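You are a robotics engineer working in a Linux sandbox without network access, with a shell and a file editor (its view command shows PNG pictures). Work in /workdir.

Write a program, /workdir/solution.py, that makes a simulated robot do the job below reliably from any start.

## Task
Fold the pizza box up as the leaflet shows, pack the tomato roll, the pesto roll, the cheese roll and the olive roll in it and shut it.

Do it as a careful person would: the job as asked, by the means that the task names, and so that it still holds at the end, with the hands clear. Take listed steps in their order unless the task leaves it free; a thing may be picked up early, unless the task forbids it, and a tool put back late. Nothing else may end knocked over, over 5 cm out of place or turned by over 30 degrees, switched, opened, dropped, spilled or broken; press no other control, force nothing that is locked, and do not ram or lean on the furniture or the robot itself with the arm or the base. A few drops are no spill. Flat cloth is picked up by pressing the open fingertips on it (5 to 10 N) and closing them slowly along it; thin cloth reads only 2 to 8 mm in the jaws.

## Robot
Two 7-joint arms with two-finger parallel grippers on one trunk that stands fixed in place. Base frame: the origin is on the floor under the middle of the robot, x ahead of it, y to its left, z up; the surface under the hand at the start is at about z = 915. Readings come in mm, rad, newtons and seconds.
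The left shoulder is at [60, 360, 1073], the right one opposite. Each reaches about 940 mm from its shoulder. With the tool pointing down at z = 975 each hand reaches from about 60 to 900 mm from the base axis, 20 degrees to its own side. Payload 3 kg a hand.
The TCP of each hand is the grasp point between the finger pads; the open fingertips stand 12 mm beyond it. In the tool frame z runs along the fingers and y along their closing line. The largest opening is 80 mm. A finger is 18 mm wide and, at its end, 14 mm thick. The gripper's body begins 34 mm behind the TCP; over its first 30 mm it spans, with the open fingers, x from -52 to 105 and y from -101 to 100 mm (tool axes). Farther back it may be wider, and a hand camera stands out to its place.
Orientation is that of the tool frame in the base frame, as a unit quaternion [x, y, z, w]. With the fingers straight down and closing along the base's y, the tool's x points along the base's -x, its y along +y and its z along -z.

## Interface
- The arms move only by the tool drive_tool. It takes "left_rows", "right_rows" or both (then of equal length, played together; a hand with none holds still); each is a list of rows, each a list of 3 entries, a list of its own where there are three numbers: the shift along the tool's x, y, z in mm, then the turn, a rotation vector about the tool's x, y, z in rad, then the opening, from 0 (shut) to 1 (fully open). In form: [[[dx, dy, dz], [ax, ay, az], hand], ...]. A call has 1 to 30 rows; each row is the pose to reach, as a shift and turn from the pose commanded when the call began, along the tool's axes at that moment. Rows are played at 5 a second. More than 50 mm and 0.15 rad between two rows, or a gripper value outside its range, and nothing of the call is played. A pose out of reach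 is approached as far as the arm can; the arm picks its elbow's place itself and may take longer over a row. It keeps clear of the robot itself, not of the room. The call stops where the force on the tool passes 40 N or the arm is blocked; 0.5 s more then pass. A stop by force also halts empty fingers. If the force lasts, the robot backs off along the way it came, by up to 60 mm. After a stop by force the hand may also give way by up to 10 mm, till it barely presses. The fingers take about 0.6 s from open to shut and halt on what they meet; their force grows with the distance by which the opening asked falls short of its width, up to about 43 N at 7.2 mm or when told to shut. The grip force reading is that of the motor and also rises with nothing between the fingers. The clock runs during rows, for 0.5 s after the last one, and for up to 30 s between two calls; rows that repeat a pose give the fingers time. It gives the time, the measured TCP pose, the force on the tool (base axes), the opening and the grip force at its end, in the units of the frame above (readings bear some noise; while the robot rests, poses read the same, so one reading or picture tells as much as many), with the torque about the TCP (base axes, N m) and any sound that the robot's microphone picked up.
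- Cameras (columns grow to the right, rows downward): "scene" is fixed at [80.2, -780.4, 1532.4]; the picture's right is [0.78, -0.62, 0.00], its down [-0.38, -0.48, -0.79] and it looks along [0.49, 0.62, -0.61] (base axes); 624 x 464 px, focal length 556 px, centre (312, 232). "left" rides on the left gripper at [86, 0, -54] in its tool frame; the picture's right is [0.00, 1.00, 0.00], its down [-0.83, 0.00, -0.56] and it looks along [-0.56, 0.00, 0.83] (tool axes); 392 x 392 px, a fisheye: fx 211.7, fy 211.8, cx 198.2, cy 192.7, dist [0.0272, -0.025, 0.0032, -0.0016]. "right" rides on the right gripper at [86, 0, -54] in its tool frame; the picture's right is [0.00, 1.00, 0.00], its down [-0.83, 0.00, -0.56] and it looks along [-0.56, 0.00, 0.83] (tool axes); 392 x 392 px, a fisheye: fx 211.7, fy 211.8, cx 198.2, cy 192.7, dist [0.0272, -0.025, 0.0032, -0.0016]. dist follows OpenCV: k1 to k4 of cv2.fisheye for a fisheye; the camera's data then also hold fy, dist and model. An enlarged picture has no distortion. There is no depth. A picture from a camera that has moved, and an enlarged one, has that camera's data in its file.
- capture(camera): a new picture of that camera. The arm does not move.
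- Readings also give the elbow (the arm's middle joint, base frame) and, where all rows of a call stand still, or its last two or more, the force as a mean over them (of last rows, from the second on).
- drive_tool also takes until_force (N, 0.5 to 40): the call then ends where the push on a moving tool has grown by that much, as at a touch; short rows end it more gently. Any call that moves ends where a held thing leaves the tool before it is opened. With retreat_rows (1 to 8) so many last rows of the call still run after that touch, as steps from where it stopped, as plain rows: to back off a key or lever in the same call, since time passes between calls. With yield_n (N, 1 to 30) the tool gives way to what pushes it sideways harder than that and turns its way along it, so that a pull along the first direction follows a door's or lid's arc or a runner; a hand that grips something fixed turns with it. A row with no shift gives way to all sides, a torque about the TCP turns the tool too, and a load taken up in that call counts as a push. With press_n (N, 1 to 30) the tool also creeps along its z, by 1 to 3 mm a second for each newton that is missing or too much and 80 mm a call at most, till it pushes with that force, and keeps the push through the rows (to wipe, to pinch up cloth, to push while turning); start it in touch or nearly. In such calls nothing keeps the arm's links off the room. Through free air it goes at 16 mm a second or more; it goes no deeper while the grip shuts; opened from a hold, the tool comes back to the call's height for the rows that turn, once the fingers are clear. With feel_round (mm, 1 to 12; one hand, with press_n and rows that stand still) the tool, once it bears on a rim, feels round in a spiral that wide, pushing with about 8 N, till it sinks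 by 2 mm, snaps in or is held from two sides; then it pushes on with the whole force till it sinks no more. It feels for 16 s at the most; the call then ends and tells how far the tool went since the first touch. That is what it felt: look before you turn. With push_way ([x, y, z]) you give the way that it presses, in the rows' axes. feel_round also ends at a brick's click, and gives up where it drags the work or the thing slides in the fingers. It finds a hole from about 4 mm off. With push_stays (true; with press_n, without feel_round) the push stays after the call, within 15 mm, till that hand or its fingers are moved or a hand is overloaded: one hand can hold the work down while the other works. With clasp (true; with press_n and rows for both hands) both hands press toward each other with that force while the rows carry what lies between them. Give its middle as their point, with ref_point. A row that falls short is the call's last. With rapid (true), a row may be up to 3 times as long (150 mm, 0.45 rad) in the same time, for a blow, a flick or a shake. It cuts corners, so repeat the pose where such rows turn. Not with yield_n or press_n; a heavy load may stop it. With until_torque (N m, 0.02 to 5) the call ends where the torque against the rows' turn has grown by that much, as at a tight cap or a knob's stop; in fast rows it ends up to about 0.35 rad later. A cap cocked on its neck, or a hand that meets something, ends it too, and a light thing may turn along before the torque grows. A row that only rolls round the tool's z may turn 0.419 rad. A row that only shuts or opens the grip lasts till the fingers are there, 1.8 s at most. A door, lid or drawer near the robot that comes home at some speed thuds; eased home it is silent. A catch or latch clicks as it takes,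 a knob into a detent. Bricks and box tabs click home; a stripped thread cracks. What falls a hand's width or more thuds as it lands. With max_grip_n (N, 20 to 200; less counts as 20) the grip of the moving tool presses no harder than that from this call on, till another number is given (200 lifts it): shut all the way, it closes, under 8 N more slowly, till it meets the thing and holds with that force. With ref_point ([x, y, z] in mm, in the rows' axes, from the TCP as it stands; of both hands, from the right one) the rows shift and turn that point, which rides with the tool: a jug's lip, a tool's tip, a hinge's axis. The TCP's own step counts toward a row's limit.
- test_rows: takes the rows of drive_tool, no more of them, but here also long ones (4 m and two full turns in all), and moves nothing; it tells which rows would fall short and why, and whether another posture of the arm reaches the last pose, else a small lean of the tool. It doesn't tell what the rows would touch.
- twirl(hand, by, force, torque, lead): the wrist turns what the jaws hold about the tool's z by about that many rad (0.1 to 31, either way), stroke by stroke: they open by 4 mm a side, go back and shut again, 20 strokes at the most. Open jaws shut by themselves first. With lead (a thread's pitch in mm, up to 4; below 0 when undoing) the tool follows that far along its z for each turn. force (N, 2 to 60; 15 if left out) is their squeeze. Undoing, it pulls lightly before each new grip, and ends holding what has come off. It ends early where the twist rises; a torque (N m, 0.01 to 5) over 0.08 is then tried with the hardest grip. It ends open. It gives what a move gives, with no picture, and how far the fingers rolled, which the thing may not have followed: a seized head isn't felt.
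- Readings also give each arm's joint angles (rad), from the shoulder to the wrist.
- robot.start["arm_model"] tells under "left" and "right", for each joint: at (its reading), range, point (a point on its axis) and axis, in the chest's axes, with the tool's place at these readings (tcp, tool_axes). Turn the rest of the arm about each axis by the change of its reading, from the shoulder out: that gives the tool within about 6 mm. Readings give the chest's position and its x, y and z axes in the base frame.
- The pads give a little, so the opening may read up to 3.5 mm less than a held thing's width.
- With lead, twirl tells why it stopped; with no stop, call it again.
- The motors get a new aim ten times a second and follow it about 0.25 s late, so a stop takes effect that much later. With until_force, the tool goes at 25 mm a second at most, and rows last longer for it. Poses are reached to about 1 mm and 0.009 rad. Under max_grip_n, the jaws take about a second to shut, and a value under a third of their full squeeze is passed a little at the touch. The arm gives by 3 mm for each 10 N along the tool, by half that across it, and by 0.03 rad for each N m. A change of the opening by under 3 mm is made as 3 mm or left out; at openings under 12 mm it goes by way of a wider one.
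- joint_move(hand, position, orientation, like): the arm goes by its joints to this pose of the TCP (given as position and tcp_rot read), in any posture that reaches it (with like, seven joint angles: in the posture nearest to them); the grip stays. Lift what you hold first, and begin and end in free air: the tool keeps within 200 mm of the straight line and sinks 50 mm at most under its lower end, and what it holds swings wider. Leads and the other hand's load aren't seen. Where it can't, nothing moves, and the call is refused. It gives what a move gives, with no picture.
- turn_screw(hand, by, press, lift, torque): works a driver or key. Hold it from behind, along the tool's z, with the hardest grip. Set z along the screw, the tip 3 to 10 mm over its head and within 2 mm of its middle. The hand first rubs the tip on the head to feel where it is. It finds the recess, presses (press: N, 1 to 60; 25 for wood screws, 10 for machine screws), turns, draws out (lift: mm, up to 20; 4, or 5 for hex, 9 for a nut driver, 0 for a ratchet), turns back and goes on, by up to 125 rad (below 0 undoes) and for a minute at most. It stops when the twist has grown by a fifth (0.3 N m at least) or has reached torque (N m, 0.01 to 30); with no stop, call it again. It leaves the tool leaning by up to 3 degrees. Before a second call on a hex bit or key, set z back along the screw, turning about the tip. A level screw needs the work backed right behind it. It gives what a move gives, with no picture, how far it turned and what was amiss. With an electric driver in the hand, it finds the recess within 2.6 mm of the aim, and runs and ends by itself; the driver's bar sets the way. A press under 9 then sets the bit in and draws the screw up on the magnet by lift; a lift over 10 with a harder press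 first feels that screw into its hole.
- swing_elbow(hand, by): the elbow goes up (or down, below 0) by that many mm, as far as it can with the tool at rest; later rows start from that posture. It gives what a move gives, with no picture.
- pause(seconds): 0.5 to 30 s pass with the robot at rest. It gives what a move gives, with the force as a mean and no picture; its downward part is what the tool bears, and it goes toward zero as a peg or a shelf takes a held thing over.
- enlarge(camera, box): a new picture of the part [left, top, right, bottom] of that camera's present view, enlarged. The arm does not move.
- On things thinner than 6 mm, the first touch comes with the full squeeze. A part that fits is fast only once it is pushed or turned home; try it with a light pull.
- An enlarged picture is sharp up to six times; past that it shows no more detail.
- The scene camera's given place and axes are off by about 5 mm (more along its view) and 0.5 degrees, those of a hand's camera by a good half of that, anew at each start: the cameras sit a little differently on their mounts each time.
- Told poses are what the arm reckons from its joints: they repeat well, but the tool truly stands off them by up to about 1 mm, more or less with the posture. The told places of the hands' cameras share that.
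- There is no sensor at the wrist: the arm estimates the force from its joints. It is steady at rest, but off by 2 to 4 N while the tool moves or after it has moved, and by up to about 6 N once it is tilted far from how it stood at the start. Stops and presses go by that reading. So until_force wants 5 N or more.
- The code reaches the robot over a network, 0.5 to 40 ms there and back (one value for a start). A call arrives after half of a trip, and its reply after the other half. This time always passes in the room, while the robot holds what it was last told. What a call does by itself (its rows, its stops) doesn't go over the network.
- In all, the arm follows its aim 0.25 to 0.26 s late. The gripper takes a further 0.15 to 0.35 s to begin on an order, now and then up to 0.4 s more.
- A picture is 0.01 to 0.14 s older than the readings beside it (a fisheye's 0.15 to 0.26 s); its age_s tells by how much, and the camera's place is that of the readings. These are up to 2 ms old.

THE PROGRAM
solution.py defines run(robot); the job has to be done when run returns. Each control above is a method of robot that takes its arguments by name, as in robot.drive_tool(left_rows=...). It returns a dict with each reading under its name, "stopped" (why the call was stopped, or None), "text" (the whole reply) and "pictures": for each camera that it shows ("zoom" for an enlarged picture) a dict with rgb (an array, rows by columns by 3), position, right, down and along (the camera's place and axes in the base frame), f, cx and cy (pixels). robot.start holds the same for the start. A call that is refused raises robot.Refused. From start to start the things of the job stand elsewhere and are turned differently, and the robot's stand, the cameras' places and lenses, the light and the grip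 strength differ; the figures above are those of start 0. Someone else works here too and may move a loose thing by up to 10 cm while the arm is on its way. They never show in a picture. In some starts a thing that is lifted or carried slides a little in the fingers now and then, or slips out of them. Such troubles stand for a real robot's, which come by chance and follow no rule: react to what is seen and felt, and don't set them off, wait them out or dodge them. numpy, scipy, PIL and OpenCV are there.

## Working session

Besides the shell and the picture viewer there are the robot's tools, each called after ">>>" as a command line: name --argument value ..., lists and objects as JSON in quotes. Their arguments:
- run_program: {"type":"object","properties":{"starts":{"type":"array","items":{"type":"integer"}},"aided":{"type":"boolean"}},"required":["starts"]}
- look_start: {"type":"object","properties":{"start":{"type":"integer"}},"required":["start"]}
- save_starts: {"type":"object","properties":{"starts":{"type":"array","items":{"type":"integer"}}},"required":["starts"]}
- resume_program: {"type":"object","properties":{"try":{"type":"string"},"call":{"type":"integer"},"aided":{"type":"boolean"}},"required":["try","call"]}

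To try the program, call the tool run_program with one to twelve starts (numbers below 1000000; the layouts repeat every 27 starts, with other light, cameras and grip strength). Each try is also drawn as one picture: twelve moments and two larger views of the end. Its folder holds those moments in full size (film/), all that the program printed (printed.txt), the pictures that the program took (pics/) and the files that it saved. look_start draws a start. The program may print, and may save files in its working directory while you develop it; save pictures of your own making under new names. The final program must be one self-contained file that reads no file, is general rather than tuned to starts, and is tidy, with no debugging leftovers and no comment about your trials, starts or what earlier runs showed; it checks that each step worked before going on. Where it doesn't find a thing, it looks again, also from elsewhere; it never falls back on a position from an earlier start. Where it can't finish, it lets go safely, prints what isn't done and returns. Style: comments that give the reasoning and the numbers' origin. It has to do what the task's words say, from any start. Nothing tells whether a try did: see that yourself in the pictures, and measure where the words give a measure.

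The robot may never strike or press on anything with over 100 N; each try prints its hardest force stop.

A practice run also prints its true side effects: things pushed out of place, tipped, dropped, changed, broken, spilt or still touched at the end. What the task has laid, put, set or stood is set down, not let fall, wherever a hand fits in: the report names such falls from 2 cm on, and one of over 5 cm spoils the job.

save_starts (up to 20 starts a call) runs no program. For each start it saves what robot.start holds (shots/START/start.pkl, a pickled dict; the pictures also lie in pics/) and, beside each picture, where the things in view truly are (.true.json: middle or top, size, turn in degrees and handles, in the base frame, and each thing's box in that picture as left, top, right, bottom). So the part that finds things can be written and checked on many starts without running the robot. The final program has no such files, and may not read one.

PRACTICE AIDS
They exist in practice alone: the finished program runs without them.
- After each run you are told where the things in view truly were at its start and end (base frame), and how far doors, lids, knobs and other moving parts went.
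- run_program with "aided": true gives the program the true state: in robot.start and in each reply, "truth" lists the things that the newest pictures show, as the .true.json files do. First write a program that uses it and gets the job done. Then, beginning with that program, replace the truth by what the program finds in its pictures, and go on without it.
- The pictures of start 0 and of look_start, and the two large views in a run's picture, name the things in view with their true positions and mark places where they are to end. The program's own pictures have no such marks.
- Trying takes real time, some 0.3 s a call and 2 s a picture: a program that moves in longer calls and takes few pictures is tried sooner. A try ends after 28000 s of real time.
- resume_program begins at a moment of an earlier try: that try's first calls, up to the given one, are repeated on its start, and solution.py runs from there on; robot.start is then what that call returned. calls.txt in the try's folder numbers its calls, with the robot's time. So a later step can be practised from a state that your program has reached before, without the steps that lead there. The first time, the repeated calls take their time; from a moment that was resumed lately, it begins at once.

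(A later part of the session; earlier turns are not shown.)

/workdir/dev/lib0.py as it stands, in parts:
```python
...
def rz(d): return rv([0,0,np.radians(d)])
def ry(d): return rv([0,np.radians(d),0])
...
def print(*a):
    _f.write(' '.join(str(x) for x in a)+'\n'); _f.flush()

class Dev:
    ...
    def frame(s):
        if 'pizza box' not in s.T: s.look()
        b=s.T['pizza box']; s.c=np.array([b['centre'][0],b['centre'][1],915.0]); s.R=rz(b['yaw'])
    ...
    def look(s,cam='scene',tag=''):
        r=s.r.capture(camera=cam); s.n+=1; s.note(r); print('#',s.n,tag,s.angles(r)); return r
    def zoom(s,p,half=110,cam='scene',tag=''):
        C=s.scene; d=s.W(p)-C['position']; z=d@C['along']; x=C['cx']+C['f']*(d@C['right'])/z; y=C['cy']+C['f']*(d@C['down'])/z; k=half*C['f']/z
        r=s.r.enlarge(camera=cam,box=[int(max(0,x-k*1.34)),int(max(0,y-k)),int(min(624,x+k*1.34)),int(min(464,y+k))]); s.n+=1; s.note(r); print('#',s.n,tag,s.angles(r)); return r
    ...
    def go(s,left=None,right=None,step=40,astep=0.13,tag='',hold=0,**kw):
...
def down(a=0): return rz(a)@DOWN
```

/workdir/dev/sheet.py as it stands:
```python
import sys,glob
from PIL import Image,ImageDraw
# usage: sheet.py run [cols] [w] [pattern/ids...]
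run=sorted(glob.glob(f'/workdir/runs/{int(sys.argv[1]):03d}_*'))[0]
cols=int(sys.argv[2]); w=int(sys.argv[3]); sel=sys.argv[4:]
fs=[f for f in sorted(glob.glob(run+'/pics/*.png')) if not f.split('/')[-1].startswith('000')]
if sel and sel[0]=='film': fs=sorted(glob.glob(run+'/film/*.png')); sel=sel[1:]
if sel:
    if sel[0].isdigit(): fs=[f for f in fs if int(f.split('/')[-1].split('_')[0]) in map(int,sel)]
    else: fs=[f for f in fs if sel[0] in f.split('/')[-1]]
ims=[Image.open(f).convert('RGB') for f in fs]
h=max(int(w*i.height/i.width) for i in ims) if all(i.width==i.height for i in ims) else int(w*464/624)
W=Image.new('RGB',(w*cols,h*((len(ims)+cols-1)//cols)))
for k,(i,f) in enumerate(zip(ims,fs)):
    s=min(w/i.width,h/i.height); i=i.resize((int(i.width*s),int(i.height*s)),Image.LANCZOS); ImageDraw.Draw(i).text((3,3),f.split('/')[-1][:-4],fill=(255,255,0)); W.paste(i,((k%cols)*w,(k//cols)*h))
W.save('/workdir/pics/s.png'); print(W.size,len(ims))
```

View /workdir/pics/s.png

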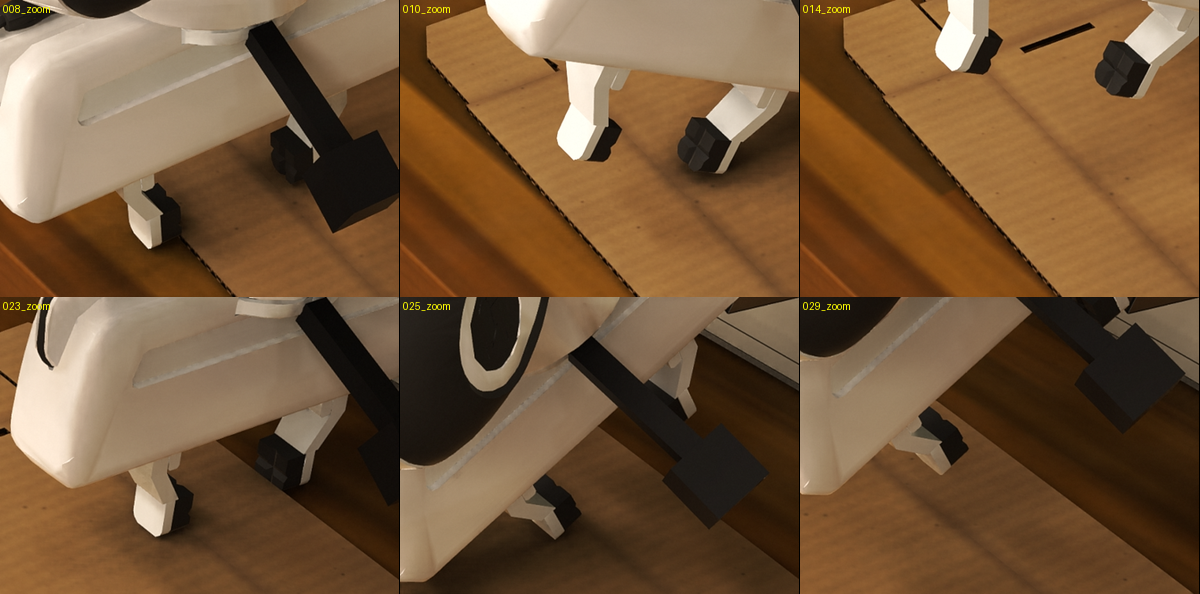

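```bash
cd /workdir
cat > dev/e9.py <<'EOF'
def run(robot):
    d=Dev(robot); d.scene=robot.start['pictures']['scene']
    D=down(0)
    d.go(right=[([0,40,100],D,0.9),([0,40,8],D)])
    d.go(right=[([0,40,-4],D)],step=3)
    c0,R0=d.c.copy(),d.R.copy()
    d.c=np.array([435+86.5+12,-220,915.]); d.R=rz(180)
    d.go(right=[([0,40,-4],D)],step=8,tag='drag')
    d.go(right=[([0,40,60],D)])
    d.look(); d.frame()
    def G(a,w,rad=30,s=1,up=1.0):
        f=np.radians(a)
        return ([s*(86.5+rad*np.cos(f)),0,1.5+up+rad*np.sin(f)],ry(s*(90-a))@down(90),w/80)
    d.go(right=[G(30,60,110)]); d.go(right=[G(30,60)],step=10)
    d.zoom([110,0,20],70)
    d.go(right=[G(30,0)],hold=4)
    d.zoom([110,0,20],70)
    for a in (30,60,90,105,120):
        r=d.go(right=[G(b,0) for b in range(a-20 if a>30 else 30,a+1,5)],hold=3,tag=f'fold {a}')
        print(d.R.T@np.array(r['right_torque'])*100)
        d.zoom([110,0,20],70)
        r=d.go(right=[G(a,50)],hold=4,tag='open')
        print(d.R.T@np.array(r['right_torque'])*100)
        d.zoom([110,0,20],70)
        if a<120: d.go(right=[G(a,0)],hold=4)
    d.go(right=[G(120,50,120)])
    robot.pause(seconds=20)
    d.look()
EOF
cat dev/lib0.py dev/e9.py > solution.py
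```

```text
(no output)
```

>>> run_program --starts '[0]' --aided true

```text
start 0: the program ran to its end; ended at 65 s after 37 calls; force stops 1, the hardest at 48 N; side effects: none; picture: runs/011_start0/film.png
truly, at the start (base frame, mm): pizza box middle [628.0, -220.0, 916.0], turned 174.0 degrees; tomato roll middle [637.0, 67.0, 929.0], turned -88.0 degrees; pizza box inside top [627.0, -221.0, 918.0], turned 174.0 degrees; pesto roll middle [634.0, 151.0, 929.0], turned -18.0 degrees; cheese roll middle [553.0, 64.0, 929.0], turned 52.0 degrees; olive roll middle [550.0, 147.0, 929.0], turned 122.0 degrees; pizza box right back ear middle [505.0, -322.0, 916.0], turned to 0.0 degrees (shut 90.0, open 0.0); pizza box right side middle [518.0, -207.0, 916.0], turned to 0.0 degrees (shut 90.0, open 0.0); pizza box back wall middle [615.0, -335.0, 916.0], turned to -0.0 degrees (shut 90.0, open 0.0); pizza box right lid wing middle [502.0, -437.0, 916.0], turned to 0.0 degrees (shut 90.0, open 0.0); pizza box lid middle [603.0, -444.0, 916.0], turned to 0.0 degrees (shut 90.0, open 0.0); pizza box right front ear middle [531.0, -91.0, 916.0], turned to -0.0 degrees (shut 90.0, open 0.0); pizza box left back ear middle [725.0, -346.0, 916.0], turned to 0.0 degrees (shut 90.0, open 0.0); pizza box front wall middle [640.0, -104.0, 916.0], turned to -0.0 degrees (shut 90.0, open 0.0); pizza box left side middle [738.0, -232.0, 916.0], turned to 0.0 degrees (shut 90.0, open 0.0); kitchen scale tare button middle [726.0, 277.0, 934.0], slid to -0.0 (shut 0.0, open 2.0)
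truly, at the end (base frame, mm): pizza box middle [599.0, -223.0, 917.0], turned 175.0 degrees; tomato roll middle [637.0, 67.0, 929.0], turned -88.0 degrees; pizza box inside top [599.0, -225.0, 918.0], turned 175.0 degrees; pesto roll middle [634.0, 151.0, 929.0], turned -18.0 degrees; cheese roll middle [553.0, 64.0, 929.0], turned 52.0 degrees; olive roll middle [550.0, 147.0, 929.0], turned 122.0 degrees; pizza box right side middle [489.0, -213.0, 917.0], turned to 0.3 degrees (shut 90.0, open 0.0); pizza box right back ear middle [478.0, -328.0, 917.0], turned to 0.2 degrees (shut 90.0, open 0.0); pizza box right front ear middle [500.0, -96.0, 917.0], turned to -0.0 degrees (shut 90.0, open 0.0); pizza box front wall middle [609.0, -108.0, 917.0], turned to -0.0 degrees (shut 90.0, open 0.0); pizza box back wall middle [588.0, -338.0, 917.0], turned to 0.1 degrees (shut 90.0, open 0.0); pizza box wall top middle [612.0, -80.0, 917.0], turned to 0.1 degrees (shut 90.0, open 0.0); pizza box left side middle [709.0, -233.0, 917.0], turned to 1.3 degrees (shut 90.0, open 0.0); pizza box inner wall middle [614.0, -54.0, 917.0], turned to 0.0 degrees (shut 90.0, open 0.0); pizza box left back ear middle [698.0, -348.0, 917.0], turned to 0.1 degrees (shut 90.0, open 0.0); pizza box left front ear middle [720.0, -116.0, 917.0], turned to 0.4 degrees (shut 90.0, open 0.0)
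truly, parts that move: pizza box right back ear turns from 90 (shut) to 0 (open) degrees: 0 at the start, 0 to 0.2 on the way, 0.2 at the end; pizza box right side turns from 90 (shut) to 0 (open) degrees: 0 at the start, -0.2 to 12.8 on the way, 0.3 at the end; pizza box back wall turns from 90 (shut) to 0 (open) degrees: -0 at the start, -0.2 to 0.2 on the way, 0.1 at the end; pizza box right lid wing turns from 90 (shut) to 0 (open) degrees: 0 at the start, 0 to 0 on the way, 0 at the end; pizza box lid turns from 90 (shut) to 0 (open) degrees: 0 at the start, 0 to 0 on the way, -0 at the end; pizza box right front ear turns from 90 (shut) to 0 (open) degrees: -0 at the start, -0 to -0 on the way, -0 at the end; pizza box left back ear turns from 90 (shut) to 0 (open) degrees: 0 at the start, 0 to 0.2 on the way, 0.1 at the end; pizza box front wall turns from 90 (shut) to 0 (open) degrees: -0 at the start, -0 to 0.1 on the way, -0 at the end
```

```bash
cd /workdir; cat runs/011*/log.txt | cut -c1-200; python3 dev/sheet.py 11 4 320 zoom
```

```text
# 1  t 2.1 R tip [ 0.3 39.5  7.9] err [ 0.3 -0.5 -0.1] F [-0.8  0.2  0.1] w 72.0 g 0.1  
# 2  t 3.5 R tip [ 0.2 39.8  3.3] err [ 0.2 -0.2  7.3] F [ 4.5  2.4 15.1] w 72.0 g 0.0  
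# 3 drag t 6.4 R tip [-3.6 40.1  3.3] err [-3.5  0.1  7.3] F [-7.6  0.5 13.2] w 72.0 g 0.0  
# 4  t 7.3 R tip [ 0.3 40.2 60. ] err [0.3 0.2 0. ] F [ 0.2  0.8 -0.8] w 72.0 g 0.0  
# 5   | box [556.0, -218.0, 916.0] 176.0 tilt 0
# 6  t 11.3 R tip [181.8   0.3  56.9] err [ 0.1  0.3 -0.6] F [-1.4 -1.1 -1. ] w 60.2 g 0.0  
# 7  t 13.6 R tip [113.2   0.2  17.2] err [ 0.7  0.2 -0.3] F [-1.1 -0.5 -0.9] w 60.2 g 0.1  
# 8   | box [556.0, -218.0, 916.0] 176.0 tilt 0
# 9  t 15.9 R tip [112.5  -0.   17.8] err [ 0.  -0.   0.2] F [-0.6 -1.4 -0.7] w 2.9 g 43.3  
# 10  R_side=13 | box [571.0, -221.0, 920.0] 175.0 tilt 2
# 11 fold 30 t 17.3 R tip [112.5  -0.   17.9] err [ 0.  -0.   0.3] F [-0.4 -1.4 -0.7] w 2.9 g 43.1  
[15.9 31.2 -6. ]
# 12  R_side=13 | box [571.0, -221.0, 920.0] 175.0 tilt 2
# 13 open t 18.4 R tip [105.5   0.   33.1] err [0. 0. 0.] F [-1.1 -0.5 -2.3] w 42.6 g 0.3 stopped in row 1 (right hand): the force on the tool passed its limit at 48 N (the reading ['stops so far: 1, 
[-1. 15. 10.]
# 14   | box [572.0, -221.0, 924.0] 175.0 tilt 4
# 15  t 19.9 R tip [111.6   0.1  17.8] err [-0.9  0.1  0.2] F [-1.1 -0.9 -0.2] w 2.2 g 42.8  ['stops so far: 1, the hardest at 48 N']
# 16 fold 60 t 21.7 R tip [100.5  -0.2  28.4] err [0. 0. 0.] F [-0.8 -0.8 -1.4] w 0.0 g 32.1 stopped in row 6 (right hand): the held thing left the tool; the commanded pose is now the ['stops so far: 
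[ 17.8 -24.8  -5. ]
# 17   | box [599.0, -223.0, 917.0] 175.0 tilt 0
# 18 open t 23.2 R tip [100.8  -0.1  29. ] err [-0.7 -0.2  0.5] F [-1.9  0.6  0.1] w 49.9 g 0.1  ['stops so far: 1, the hardest at 48 N']
[  7.2 -45.6   9. ]
# 19   | box [599.0, -223.0, 917.0] 175.0 tilt 0
# 20  t 25.4 R tip [100.8  -0.2  29.1] err [-0.7 -0.3  0.6] F [-1.9  0.5  0.2] w 0.0 g 32.8  ['stops so far: 1, the hardest at 48 N']
# 21 fold 90 t 27.7 R tip [86.8 -0.1 32.8] err [ 0.3 -0.1  0.3] F [ 0.   0.  -0.1] w 0.0 g 32.9  ['stops so far: 1, the hardest at 48 N']
[19.4 -4.7  1. ]
# 22   | box [599.0, -223.0, 917.0] 175.0 tilt 0
# 23 open t 30.0 R tip [86.8 -0.1 32.8] err [ 0.3 -0.1  0.3] F [-0.   0.1 -0.1] w 49.6 g 0.2  ['stops so far: 1, the hardest at 48 N']
[19.4 -5.7  1. ]
# 24   | box [599.0, -223.0, 917.0] 175.0 tilt 0
# 25  t 32.3 R tip [86.8 -0.1 32.8] err [ 0.3 -0.1  0.3] F [ 0.1  0.  -0.1] w 0.0 g 33.1  ['stops so far: 1, the hardest at 48 N']
# 26 fold 105 t 34.5 R tip [78.7 -0.5 32. ] err [-0.  -0.4  0.5] F [0.7 1.6 0.9] w 0.0 g 33.2  ['stops so far: 1, the hardest at 48 N']
[-6.7  9.6 -9. ]
# 27  L_side=1 | box [599.0, -223.0, 917.0] 175.0 tilt 0
# 28 open t 36.6 R tip [78.7 -0.4 32.1] err [-0.  -0.4  0.6] F [0.5 1.3 0.2] w 50.2 g 0.0  ['stops so far: 1, the hardest at 48 N']
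[-8.1  0.4 -3. ]
# 29  L_side=1 | box [599.0, -223.0, 917.0] 175.0 tilt 0
# 30  t 38.7 R tip [78.7 -0.4 32.2] err [-0.  -0.4  0.7] F [0.6 1.3 0.2] w 0.0 g 32.3  ['stops so far: 1, the hardest at 48 N']
# 31 fold 120 t 40.8 R tip [71.4 -0.  28.6] err [-0.  -0.   0.1] F [1.9 2.1 1.4] w 0.0 g 32.5  ['stops so far: 1, the hardest at 48 N']
[-1.4 35.  -4. ]
# 32  L_side=1 | box [599.0, -223.0, 917.0] 175.0 tilt 0
# 33 open t 43.0 R tip [71.5 -0.  28.5] err [ 0.1 -0.   0. ] F [1.9 2.1 1.3] w 49.9 g 0.0  ['stops so far: 1, the hardest at 48 N']
[-1.4 35.  -5. ]
# 34  L_side=1 | box [599.0, -223.0, 917.0] 175.0 tilt 0
# 35  t 44.1 R tip [ 26.6  -0.3 106.4] err [ 0.1 -0.3 -0. ] F [1.7 1.9 0.1] w 49.9 g 0.1  ['stops so far: 1, the hardest at 48 N']
# 36  L_side=1 | box [599.0, -223.0, 917.0] 175.0 tilt 0
(1280, 711) 12
```

View /workdir/pics/s.png

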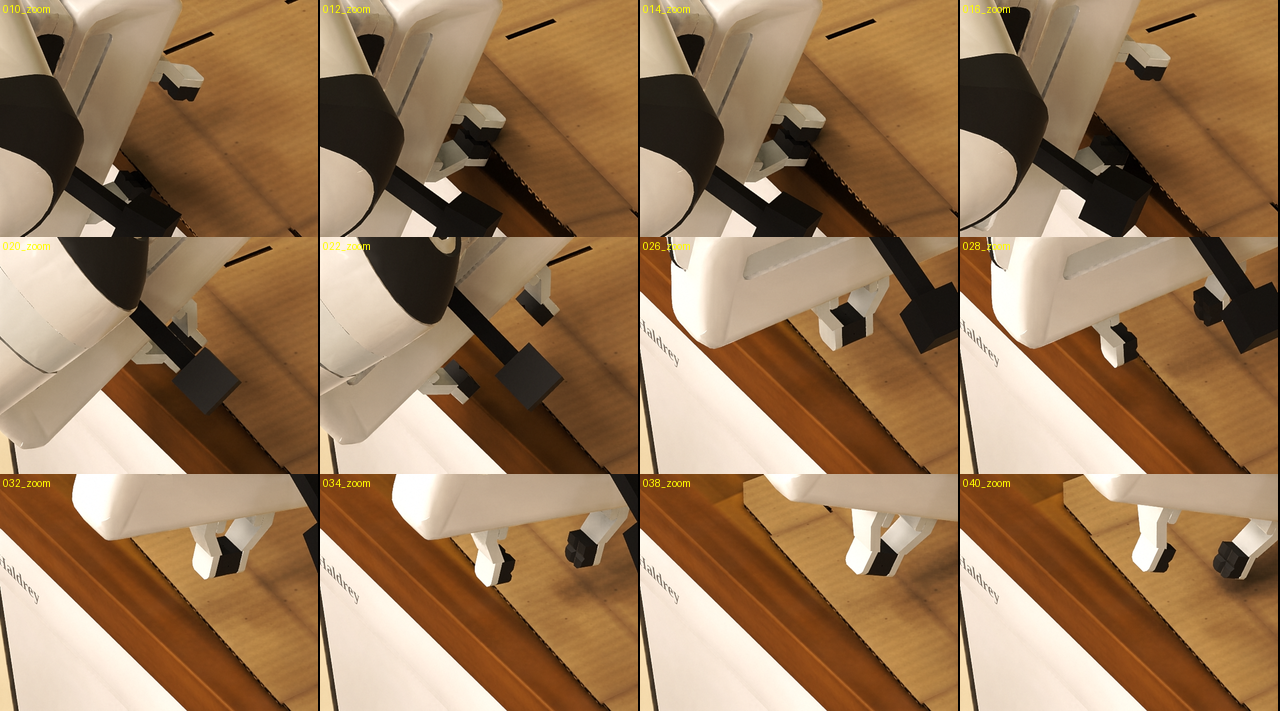

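```bash
cd /workdir
cat > dev/e10.py <<'EOF'
def run(robot):
    d=Dev(robot); d.scene=robot.start['pictures']['scene']
    D=down(0)
    d.go(right=[([-155,45,100],D,1),([-155,45,8],D)])
    d.go(right=[([-155,45,0.5],D)],step=3)
    d.go(right=[([-143,45,0.5],D)],step=4)
    d.c=np.array([435+86.5+12,-220,915.]); d.R=rz(180)
    d.go(right=[([-143,45,0.5],D)],step=8,tag='drag')
    d.go(right=[([-150,45,60],D)])
    d.look(); d.frame()
    def G(a,w,rad=26,s=1,up=1.0,du=0):
        f=np.radians(a)
        return ([s*(86.5+rad*np.cos(f))+du,0,1.5+up+rad*np.sin(f)],ry(s*(90-a))@down(90),w/80)
    d.go(right=[G(60,20,150),G(12,20,80,up=-8)]); d.go(right=[G(12,20,up=-5)],step=10)
    d.zoom([110,0,20],70)
    d.go(right=[G(12,0,up=-2)],hold=4)
    d.zoom([110,0,20],70)
    a0=12
    for a in (60,90,105,122):
        r=d.go(right=[G(b,0) for b in np.linspace(a0,a,8)],hold=3,tag=f'fold {a}'); a0=a
        print(d.R.T@np.array(r['right_torque'])*100)
        d.zoom([110,0,20],70)
        if a==60: continue
        r=d.go(right=[G(a,50)],hold=4,tag='open')
        print(d.R.T@np.array(r['right_torque'])*100)
        d.zoom([110,0,20],70)
        if a<120: d.go(right=[G(a,0)],hold=4)
    d.go(right=[G(120,50,120)])
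    robot.pause(seconds=20)
    d.look()
EOF
cat dev/lib0.py dev/e10.py > solution.py
```

```text
(no output)
```

>>> run_program --starts '[0]' --aided true

```text
start 0: the program ran to its end; ended at 58 s after 30 calls; force stops 1, the hardest at 41 N; side effects: none; picture: runs/012_start0/film.png
truly, at the start (base frame, mm): pizza box middle [628.0, -220.0, 916.0], turned 174.0 degrees; tomato roll middle [637.0, 67.0, 929.0], turned -88.0 degrees; pizza box inside top [627.0, -221.0, 918.0], turned 174.0 degrees; pesto roll middle [634.0, 151.0, 929.0], turned -18.0 degrees; cheese roll middle [553.0, 64.0, 929.0], turned 52.0 degrees; olive roll middle [550.0, 147.0, 929.0], turned 122.0 degrees; pizza box right back ear middle [505.0, -322.0, 916.0], turned to 0.0 degrees (shut 90.0, open 0.0); pizza box right side middle [518.0, -207.0, 916.0], turned to 0.0 degrees (shut 90.0, open 0.0); pizza box back wall middle [615.0, -335.0, 916.0], turned to -0.0 degrees (shut 90.0, open 0.0); pizza box right lid wing middle [502.0, -437.0, 916.0], turned to 0.0 degrees (shut 90.0, open 0.0); pizza box lid middle [603.0, -444.0, 916.0], turned to 0.0 degrees (shut 90.0, open 0.0); pizza box right front ear middle [531.0, -91.0, 916.0], turned to -0.0 degrees (shut 90.0, open 0.0); pizza box left back ear middle [725.0, -346.0, 916.0], turned to 0.0 degrees (shut 90.0, open 0.0); pizza box front wall middle [640.0, -104.0, 916.0], turned to -0.0 degrees (shut 90.0, open 0.0); pizza box left side middle [738.0, -232.0, 916.0], turned to 0.0 degrees (shut 90.0, open 0.0); kitchen scale tare button middle [726.0, 277.0, 934.0], slid to -0.0 (shut 0.0, open 2.0)
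truly, at the end (base frame, mm): pizza box middle [537.0, -220.0, 916.0], turned 180.0 degrees; tomato roll middle [637.0, 67.0, 929.0], turned -88.0 degrees; pizza box inside top [537.0, -221.0, 918.0], turned 180.0 degrees; pesto roll middle [634.0, 151.0, 929.0], turned -18.0 degrees; cheese roll middle [553.0, 64.0, 929.0], turned 52.0 degrees; olive roll middle [550.0, 147.0, 929.0], turned 122.0 degrees; pizza box right side middle [427.0, -219.0, 917.0], turned to 0.1 degrees (shut 90.0, open 0.0); pizza box front wall middle [538.0, -104.0, 917.0], turned to 0.0 degrees (shut 90.0, open 0.0); pizza box back wall middle [537.0, -335.0, 916.0], turned to -0.0 degrees (shut 90.0, open 0.0); pizza box left side middle [648.0, -220.0, 917.0], turned to 0.1 degrees (shut 90.0, open 0.0); pizza box right back ear middle [426.0, -334.0, 917.0], turned to 0.1 degrees (shut 90.0, open 0.0); pizza box right front ear middle [428.0, -102.0, 917.0], turned to 0.0 degrees (shut 90.0, open 0.0); pizza box wall top middle [538.0, -77.0, 917.0], turned to -0.0 degrees (shut 90.0, open 0.0); pizza box inner wall middle [539.0, -50.0, 917.0], turned to -0.0 degrees (shut 90.0, open 0.0); pizza box left back ear middle [647.0, -336.0, 917.0], turned to 0.1 degrees (shut 90.0, open 0.0); pizza box left front ear middle [649.0, -103.0, 917.0], turned to 0.1 degrees (shut 90.0, open 0.0)
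truly, parts that move: pizza box right back ear turns from 90 (shut) to 0 (open) degrees: 0 at the start, 0 to 0.1 on the way, 0.1 at the end; pizza box right side turns from 90 (shut) to 0 (open) degrees: 0 at the start, 0 to 0.1 on the way, 0.1 at the end; pizza box back wall turns from 90 (shut) to 0 (open) degrees: -0 at the start, -0 to 0.1 on the way, -0 at the end; pizza box right lid wing turns from 90 (shut) to 0 (open) degrees: 0 at the start, 0 to 0 on the way, 0 at the end; pizza box lid turns from 90 (shut) to 0 (open) degrees: 0 at the start, 0 to 0 on the way, 0 at the end; pizza box right front ear turns from 90 (shut) to 0 (open) degrees: -0 at the start, -0 to -0 on the way, 0 at the end; pizza box left back ear turns from 90 (shut) to 0 (open) degrees: 0 at the start, 0 to 0.1 on the way, 0.1 at the end; pizza box front wall turns from 90 (shut) to 0 (open) degrees: -0 at the start, -0 to -0 on the way, 0 at the end
```

```bash
cd /workdir; cat runs/012*/log.txt | cut -c1-200; python3 dev/sheet.py 12 5 300 zoom
```

```text
# 1  t 2.7 R tip [-155.2   44.7    8.3] err [-0.2 -0.3  0.3] F [-0.1  1.1  0.9] w 80.0 g 0.1  
# 2  t 3.9 R tip [-154.7   44.6    0.6] err [ 0.3 -0.3  0.1] F [0.4 0.4 1.1] w 80.0 g 0.0  
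# 3  t 5.0 R tip [-142.7   44.7    0.5] err [ 0.3 -0.3  0. ] F [-1.5  0.1  0.3] w 80.0 g 0.0  
# 4 drag t 7.9 R tip [-142.8   45.     0.6] err [0.2 0.  0.1] F [-2.8  1.9  0.6] w 80.0 g 0.0  
# 5  t 8.8 R tip [-149.4   44.8   59.7] err [ 0.6 -0.2 -0.3] F [-0.6  1.6 -0.3] w 80.0 g 0.0  
# 6   | box [533.0, -220.0, 917.0] 180.0 tilt 0
# 7  t 12.7 R tip [162.6  -0.5 116.2] err [ -6.8  -0.5 113.3] F [-1.4 -0.3 -0.5] w 19.8 g 0.0  ['right hand out of reach, approached as far as the arm can: row 15 (row 15: joint 4 at its end (1 is at 
# 8  t 14.4 R tip [128.2   0.2  74.4] err [11.6  0.2 79.7] F [-0.2 -0.6  0.3] w 19.8 g 0.1  
# 9   | box [533.0, -220.0, 917.0] 180.0 tilt 0
# 10  t 15.9 R tip [126.4  -0.   76.9] err [ 9.8  0.  79.2] F [-0.8 -1.1 -1.4] w 0.0 g 33.3  
# 11   | box [533.0, -220.0, 917.0] 180.0 tilt 0
# 12 fold 60 t 18.7 R tip [103.9  -0.3  84.3] err [-4.  -0.3 60.7] F [0.7 1.2 0.4] w 0.0 g 33.4  
[ -1.  21. -16.]
# 13   | box [533.0, -220.0, 917.0] 180.0 tilt 0
# 14 fold 90 t 21.4 R tip [91.5 -0.1 78. ] err [-2.9 -0.1 46.5] F [1.5 2.1 0.9] w 0.0 g 33.1  
[  9.  39. -24.]
# 15   | box [533.0, -220.0, 917.0] 180.0 tilt 0
# 16 open t 23.4 R tip [91.5 -0.  78. ] err [-2.9 -0.  46.5] F [1.5 2.  1. ] w 49.6 g 0.1  
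[ 10.  39. -23.]
# 17   | box [533.0, -220.0, 917.0] 180.0 tilt 0
# 18  t 25.3 R tip [91.5 -0.  78. ] err [-2.9 -0.  46.5] F [1.5 2.  1. ] w 0.0 g 33.3  
# 19 fold 105 t 28.0 R tip [87.6 -0.  72.3] err [ 0.9  0.  39.7] F [3.1 3.  0.2] w 0.0 g 33.1  
[ 23.  33. -31.]
# 20   | box [533.0, -220.0, 917.0] 180.0 tilt 0
# 21 open t 30.2 R tip [87.6 -0.  72.3] err [ 0.9  0.  39.7] F [3.1 2.9 0.1] w 50.6 g 0.0  
[ 23.  31. -30.]
# 22   | box [533.0, -220.0, 917.0] 180.0 tilt 0
# 23  t 32.1 R tip [87.6 -0.  72.3] err [ 0.9  0.  39.7] F [3.1 2.9 0.1] w 0.0 g 32.5  
# 24 fold 122 t 34.4 R tip [79.1  0.3 75.8] err [0. 0. 0.] F [3.6 2.7 0.5] w 0.0 g 0.0 stopped in row 9 (right hand): the force on the tool passed its limit at 41 N (the reading ['stops so far: 1, the
[ 22.  50. -38.]
# 25   | box [534.0, -220.0, 916.0] 180.0 tilt 0
# 26 open t 36.7 R tip [74.8 -0.2 24.8] err [ 1.9 -0.2  0.2] F [1.7 1.3 0.7] w 49.6 g 0.1  ['stops so far: 1, the hardest at 41 N']
[ 6. 42.  4.]
# 27   | box [537.0, -220.0, 916.0] 180.0 tilt 0
# 28  t 37.9 R tip [ 27.3  -0.6 106.1] err [ 0.7 -0.6 -0.4] F [1.  1.4 0.4] w 49.6 g 0.0  ['stops so far: 1, the hardest at 41 N']
# 29   | box [537.0, -220.0, 916.0] 180.0 tilt 0
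(1500, 446) 9
```

View /workdir/pics/s.png

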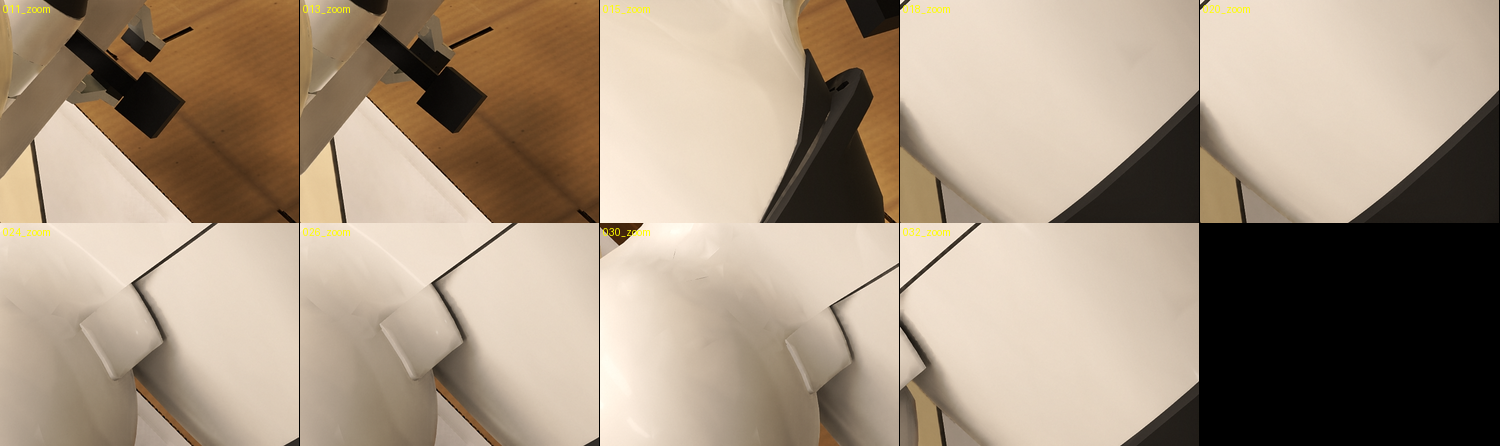

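```bash
cd /workdir
cat > dev/e11.py <<'EOF'
def hook(a,rA=-60,s=1,v=0,sink=5,rho=37):
    f=np.radians(a); A=np.array([rA,3.])
    k=np.clip((a-80)/35,0,1); h=18*(1-k); rho=rho-5*k
    L=np.array([rho*np.cos(f)+1.5*np.sin(f),1.5+rho*np.sin(f)-1.5*np.cos(f)])
    def solve(A,t):
        q=L-A; D=np.sqrt(q@q-h*h); return D-t,np.arctan2(q[1],q[0])-np.arctan2(h,D)
    w,ph=solve(A,15); t=15
    if ph<0: A=A+[15,0]; t=0; w,ph=solve(A,0)
    w=min(w,80)
    c=A+np.array([np.cos(ph),np.sin(ph)])*(w/2+t)
    return ([s*(86.5+c[0]),v,c[1]-sink],ry(-s*np.degrees(ph))@down(90),w/80)
def run(robot):
    d=Dev(robot); d.scene=robot.start['pictures']['scene']
    D=down(0)
    d.go(right=[([-155,45,100],D,1),([-155,45,8],D)])
    d.go(right=[([-155,45,0.5],D)],step=3)
    d.go(right=[([-143,45,0.5],D)],step=4)
    d.c=np.array([435+86.5+5,-220,915.]); d.R=rz(180)
    d.go(right=[([-143,45,0.5],D)],step=8,tag='drag')
    d.go(right=[([-150,45,60],D)])
    d.look(); d.frame()
    p,R,w=hook(-18,-58); p=np.array(p)
    d.go(right=[(p+[20,0,70],R,1),(p+[20,0,9],R,1)])
    d.go(right=[(p+[0,0,9],R,1),(p,R,1)],step=4)
    d.zoom([110,0,20],70)
    a0=-18
    for a in (20,60,90,105,120):
        r=d.go(right=[hook(b,-58) for b in np.arange(a0,a+.1,(a-a0)/8)],hold=2,tag=f'fold {a}'); a0=a
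        d.zoom([110,0,20],70)
        if a<90: continue
        d.go(right=[hook(b,-58) for b in np.arange(a,a-46,-9)],hold=2,tag=f'back'); a0=a-45
        d.zoom([110,0,20],70)
    p,R,w=hook(75,-58)
    d.go(right=[(np.array(p)+[0,0,70],R,w)])
    robot.pause(seconds=20)
    d.look()
EOF
cat dev/lib0.py dev/e11.py > solution.py
```

```text
(no output)
```

>>> run_program --starts '[0]' --aided true

```text
start 0: the program ran to its end; ended at 54 s after 28 calls; force stops 3, the hardest at 40 N; side effects: none; picture: runs/013_start0/film.png
truly, at the start (base frame, mm): pizza box middle [628.0, -220.0, 916.0], turned 174.0 degrees; tomato roll middle [637.0, 67.0, 929.0], turned -88.0 degrees; pizza box inside top [627.0, -221.0, 918.0], turned 174.0 degrees; pesto roll middle [634.0, 151.0, 929.0], turned -18.0 degrees; cheese roll middle [553.0, 64.0, 929.0], turned 52.0 degrees; olive roll middle [550.0, 147.0, 929.0], turned 122.0 degrees; pizza box right back ear middle [505.0, -322.0, 916.0], turned to 0.0 degrees (shut 90.0, open 0.0); pizza box right side middle [518.0, -207.0, 916.0], turned to 0.0 degrees (shut 90.0, open 0.0); pizza box back wall middle [615.0, -335.0, 916.0], turned to -0.0 degrees (shut 90.0, open 0.0); pizza box right lid wing middle [502.0, -437.0, 916.0], turned to 0.0 degrees (shut 90.0, open 0.0); pizza box lid middle [603.0, -444.0, 916.0], turned to 0.0 degrees (shut 90.0, open 0.0); pizza box right front ear middle [531.0, -91.0, 916.0], turned to -0.0 degrees (shut 90.0, open 0.0); pizza box left back ear middle [725.0, -346.0, 916.0], turned to 0.0 degrees (shut 90.0, open 0.0); pizza box front wall middle [640.0, -104.0, 916.0], turned to -0.0 degrees (shut 90.0, open 0.0); pizza box left side middle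 [738.0, -232.0, 916.0], turned to 0.0 degrees (shut 90.0, open 0.0); kitchen scale tare button middle [726.0, 277.0, 934.0], slid to -0.0 (shut 0.0, open 2.0)
truly, at the end (base frame, mm): pizza box middle [581.0, -223.0, 916.0], turned 178.0 degrees; tomato roll middle [637.0, 67.0, 929.0], turned -88.0 degrees; pizza box inside top [581.0, -225.0, 918.0], turned 178.0 degrees; pesto roll middle [634.0, 151.0, 929.0], turned -18.0 degrees; cheese roll middle [553.0, 64.0, 929.0], turned 52.0 degrees; olive roll middle [550.0, 147.0, 929.0], turned 122.0 degrees; pizza box right side middle [474.0, -219.0, 928.0], turned to 28.8 degrees (shut 90.0, open 0.0); pizza box right back ear middle [469.0, -334.0, 928.0], turned to 0.0 degrees (shut 90.0, open 0.0); pizza box right front ear middle [478.0, -102.0, 928.0], turned to 0.0 degrees (shut 90.0, open 0.0); pizza box back wall middle [577.0, -339.0, 916.0], turned to -0.0 degrees (shut 90.0, open 0.0); pizza box front wall middle [586.0, -107.0, 917.0], turned to 0.1 degrees (shut 90.0, open 0.0); pizza box wall top middle [587.0, -80.0, 917.0], turned to -0.0 degrees (shut 90.0, open 0.0); dishwasher heat dry button middle [448.0, -317.0, 803.0], slid to -0.0 (shut 0.0, open 2.0); pizza box inner wall middle [588.0, -53.0, 917.0], turned to 0.0 degrees (shut 90.0, open 0.0); pizza box right lid wing middle [472.0, -448.0, 917.0], turned to 0.1 degrees (shut 90.0, open 0.0); pizza box left side middle [692.0, -227.0, 917.0], turned to 0.9 degrees (shut 90.0, open 0.0)
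truly, parts that move: pizza box right back ear turns from 90 (shut) to 0 (open) degrees: 0 at the start, 0 to 0 on the way, 0 at the end; pizza box right side turns from 90 (shut) to 0 (open) degrees: 0 at the start, 0 to 54.9 on the way, 28.8 at the end; pizza box back wall turns from 90 (shut) to 0 (open) degrees: -0 at the start, -0 to 0.2 on the way, -0 at the end; pizza box right lid wing turns from 90 (shut) to 0 (open) degrees: 0 at the start, 0 to 0.1 on the way, 0.1 at the end; pizza box lid turns from 90 (shut) to 0 (open) degrees: 0 at the start, 0 to 0 on the way, 0 at the end; pizza box right front ear turns from 90 (shut) to 0 (open) degrees: -0 at the start, -0 to -0 on the way, 0 at the end; pizza box left back ear turns from 90 (shut) to 0 (open) degrees: 0 at the start, 0 to 0.1 on the way, 0.1 at the end; pizza box front wall turns from 90 (shut) to 0 (open) degrees: -0 at the start, -0 to 0.2 on the way, 0.1 at the end
```

```bash
cd /workdir; cat runs/013*/log.txt | cut -c1-160 | tail -n +6; python3 dev/sheet.py 13 5 300 zoom
```

```text
# 6   | box [525.0, -220.0, 917.0] 180.0 tilt 0
# 7  t 12.7 R tip [99.6  0.4 -8. ] err [0.8 0.4 0.4] F [-1.1  0.1 -0.2] w 80.0 g 0.0  
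# 8  t 14.8 R tip [ 78.6  -0.1 -13.5] err [ 0.  -0.1  3.8] F [-0.5 -2.3  9.6] w 80.0 g 0.7  
# 9   | box [525.0, -220.0, 916.0] 180.0 tilt 0
# 10 fold 20 t 17.6 R tip [81.  -0.2 -2.5] err [-0.4 -0.2  3.5] F [-0.1  1.9  6.8] w 77.4 g 2.1  
# 11  R_side=16 | box [525.0, -220.0, 916.0] 180.0 tilt 0
# 12 fold 60 t 20.3 R tip [75.5 -0.3  7.9] err [-0.4 -0.3  2.8] F [ 2.1 -0.3  5.4] w 66.6 g 1.2  
# 13  R_side=55 | box [527.0, -219.0, 916.0] 180.0 tilt 0
# 14 fold 90 t 21.7 R tip [72.3 -0.9 10.7] err [0. 0. 0.] F [1.3 0.9 2.1] w 61.8 g 2.3 stopped in row 5 (right hand): the force on the tool passed its limit at 
# 15  R_side=55 L_side=1 | box [532.0, -219.0, 918.0] 180.0 tilt 1
# 16 back t 24.1 R tip [77.5 -0.1  5.5] err [-1.6 -0.   4.2] F [-3.2  0.4 10.7] w 72.0 g 1.1  ['stops so far: 1, the hardest at 40 N']
# 17  R_side=30 L_side=1 | box [541.0, -221.0, 916.0] 180.0 tilt 0
# 18 fold 105 t 26.8 R tip [62.3  0.2 18.4] err [0.5 0.2 3.7] F [ 7.3  3.  16.1] w 44.5 g 0.1  ['stops so far: 1, the hardest at 40 N']
# 19  R_side=53 L_side=1 | box [564.0, -223.0, 916.0] 178.0 tilt 0
# 20 back t 28.1 R tip [65.6  0.4 17.1] err [0. 0. 0.] F [2.1 1.2 4.4] w 57.6 g 0.1 stopped in row 4 (right hand): the force on the tool passed its limit at 40 
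# 21  R_side=32 L_side=1 | box [569.0, -224.0, 916.0] 178.0 tilt 0
# 22 fold 120 t 31.1 R tip [57.4 -1.  19.5] err [ 0.9 -1.   4.1] F [ 8.9  0.5 16.8] w 35.5 g 0.1  ['stops so far: 2, the hardest at 40 N']
# 23  R_side=38 L_side=1 | box [578.0, -223.0, 916.0] 178.0 tilt 0
# 24 back t 32.2 R tip [58.8 -1.2 21.2] err [0. 0. 0.] F [1.8 1.5 5.1] w 45.4 g 0.0 stopped in row 4 (right hand): the force on the tool passed its limit at 40 
# 25  R_side=29 L_side=1 | box [581.0, -223.0, 916.0] 178.0 tilt 0
# 26  t 33.4 R tip [71.8  0.2 75.9] err [-0.6  0.3 -1.9] F [ 0.3  1.5 -0.6] w 59.2 g 0.1  ['stops so far: 3, the hardest at 40 N']
# 27  R_side=29 L_side=1 | box [581.0, -223.0, 916.0] 178.0 tilt 0
(1500, 446) 9
```

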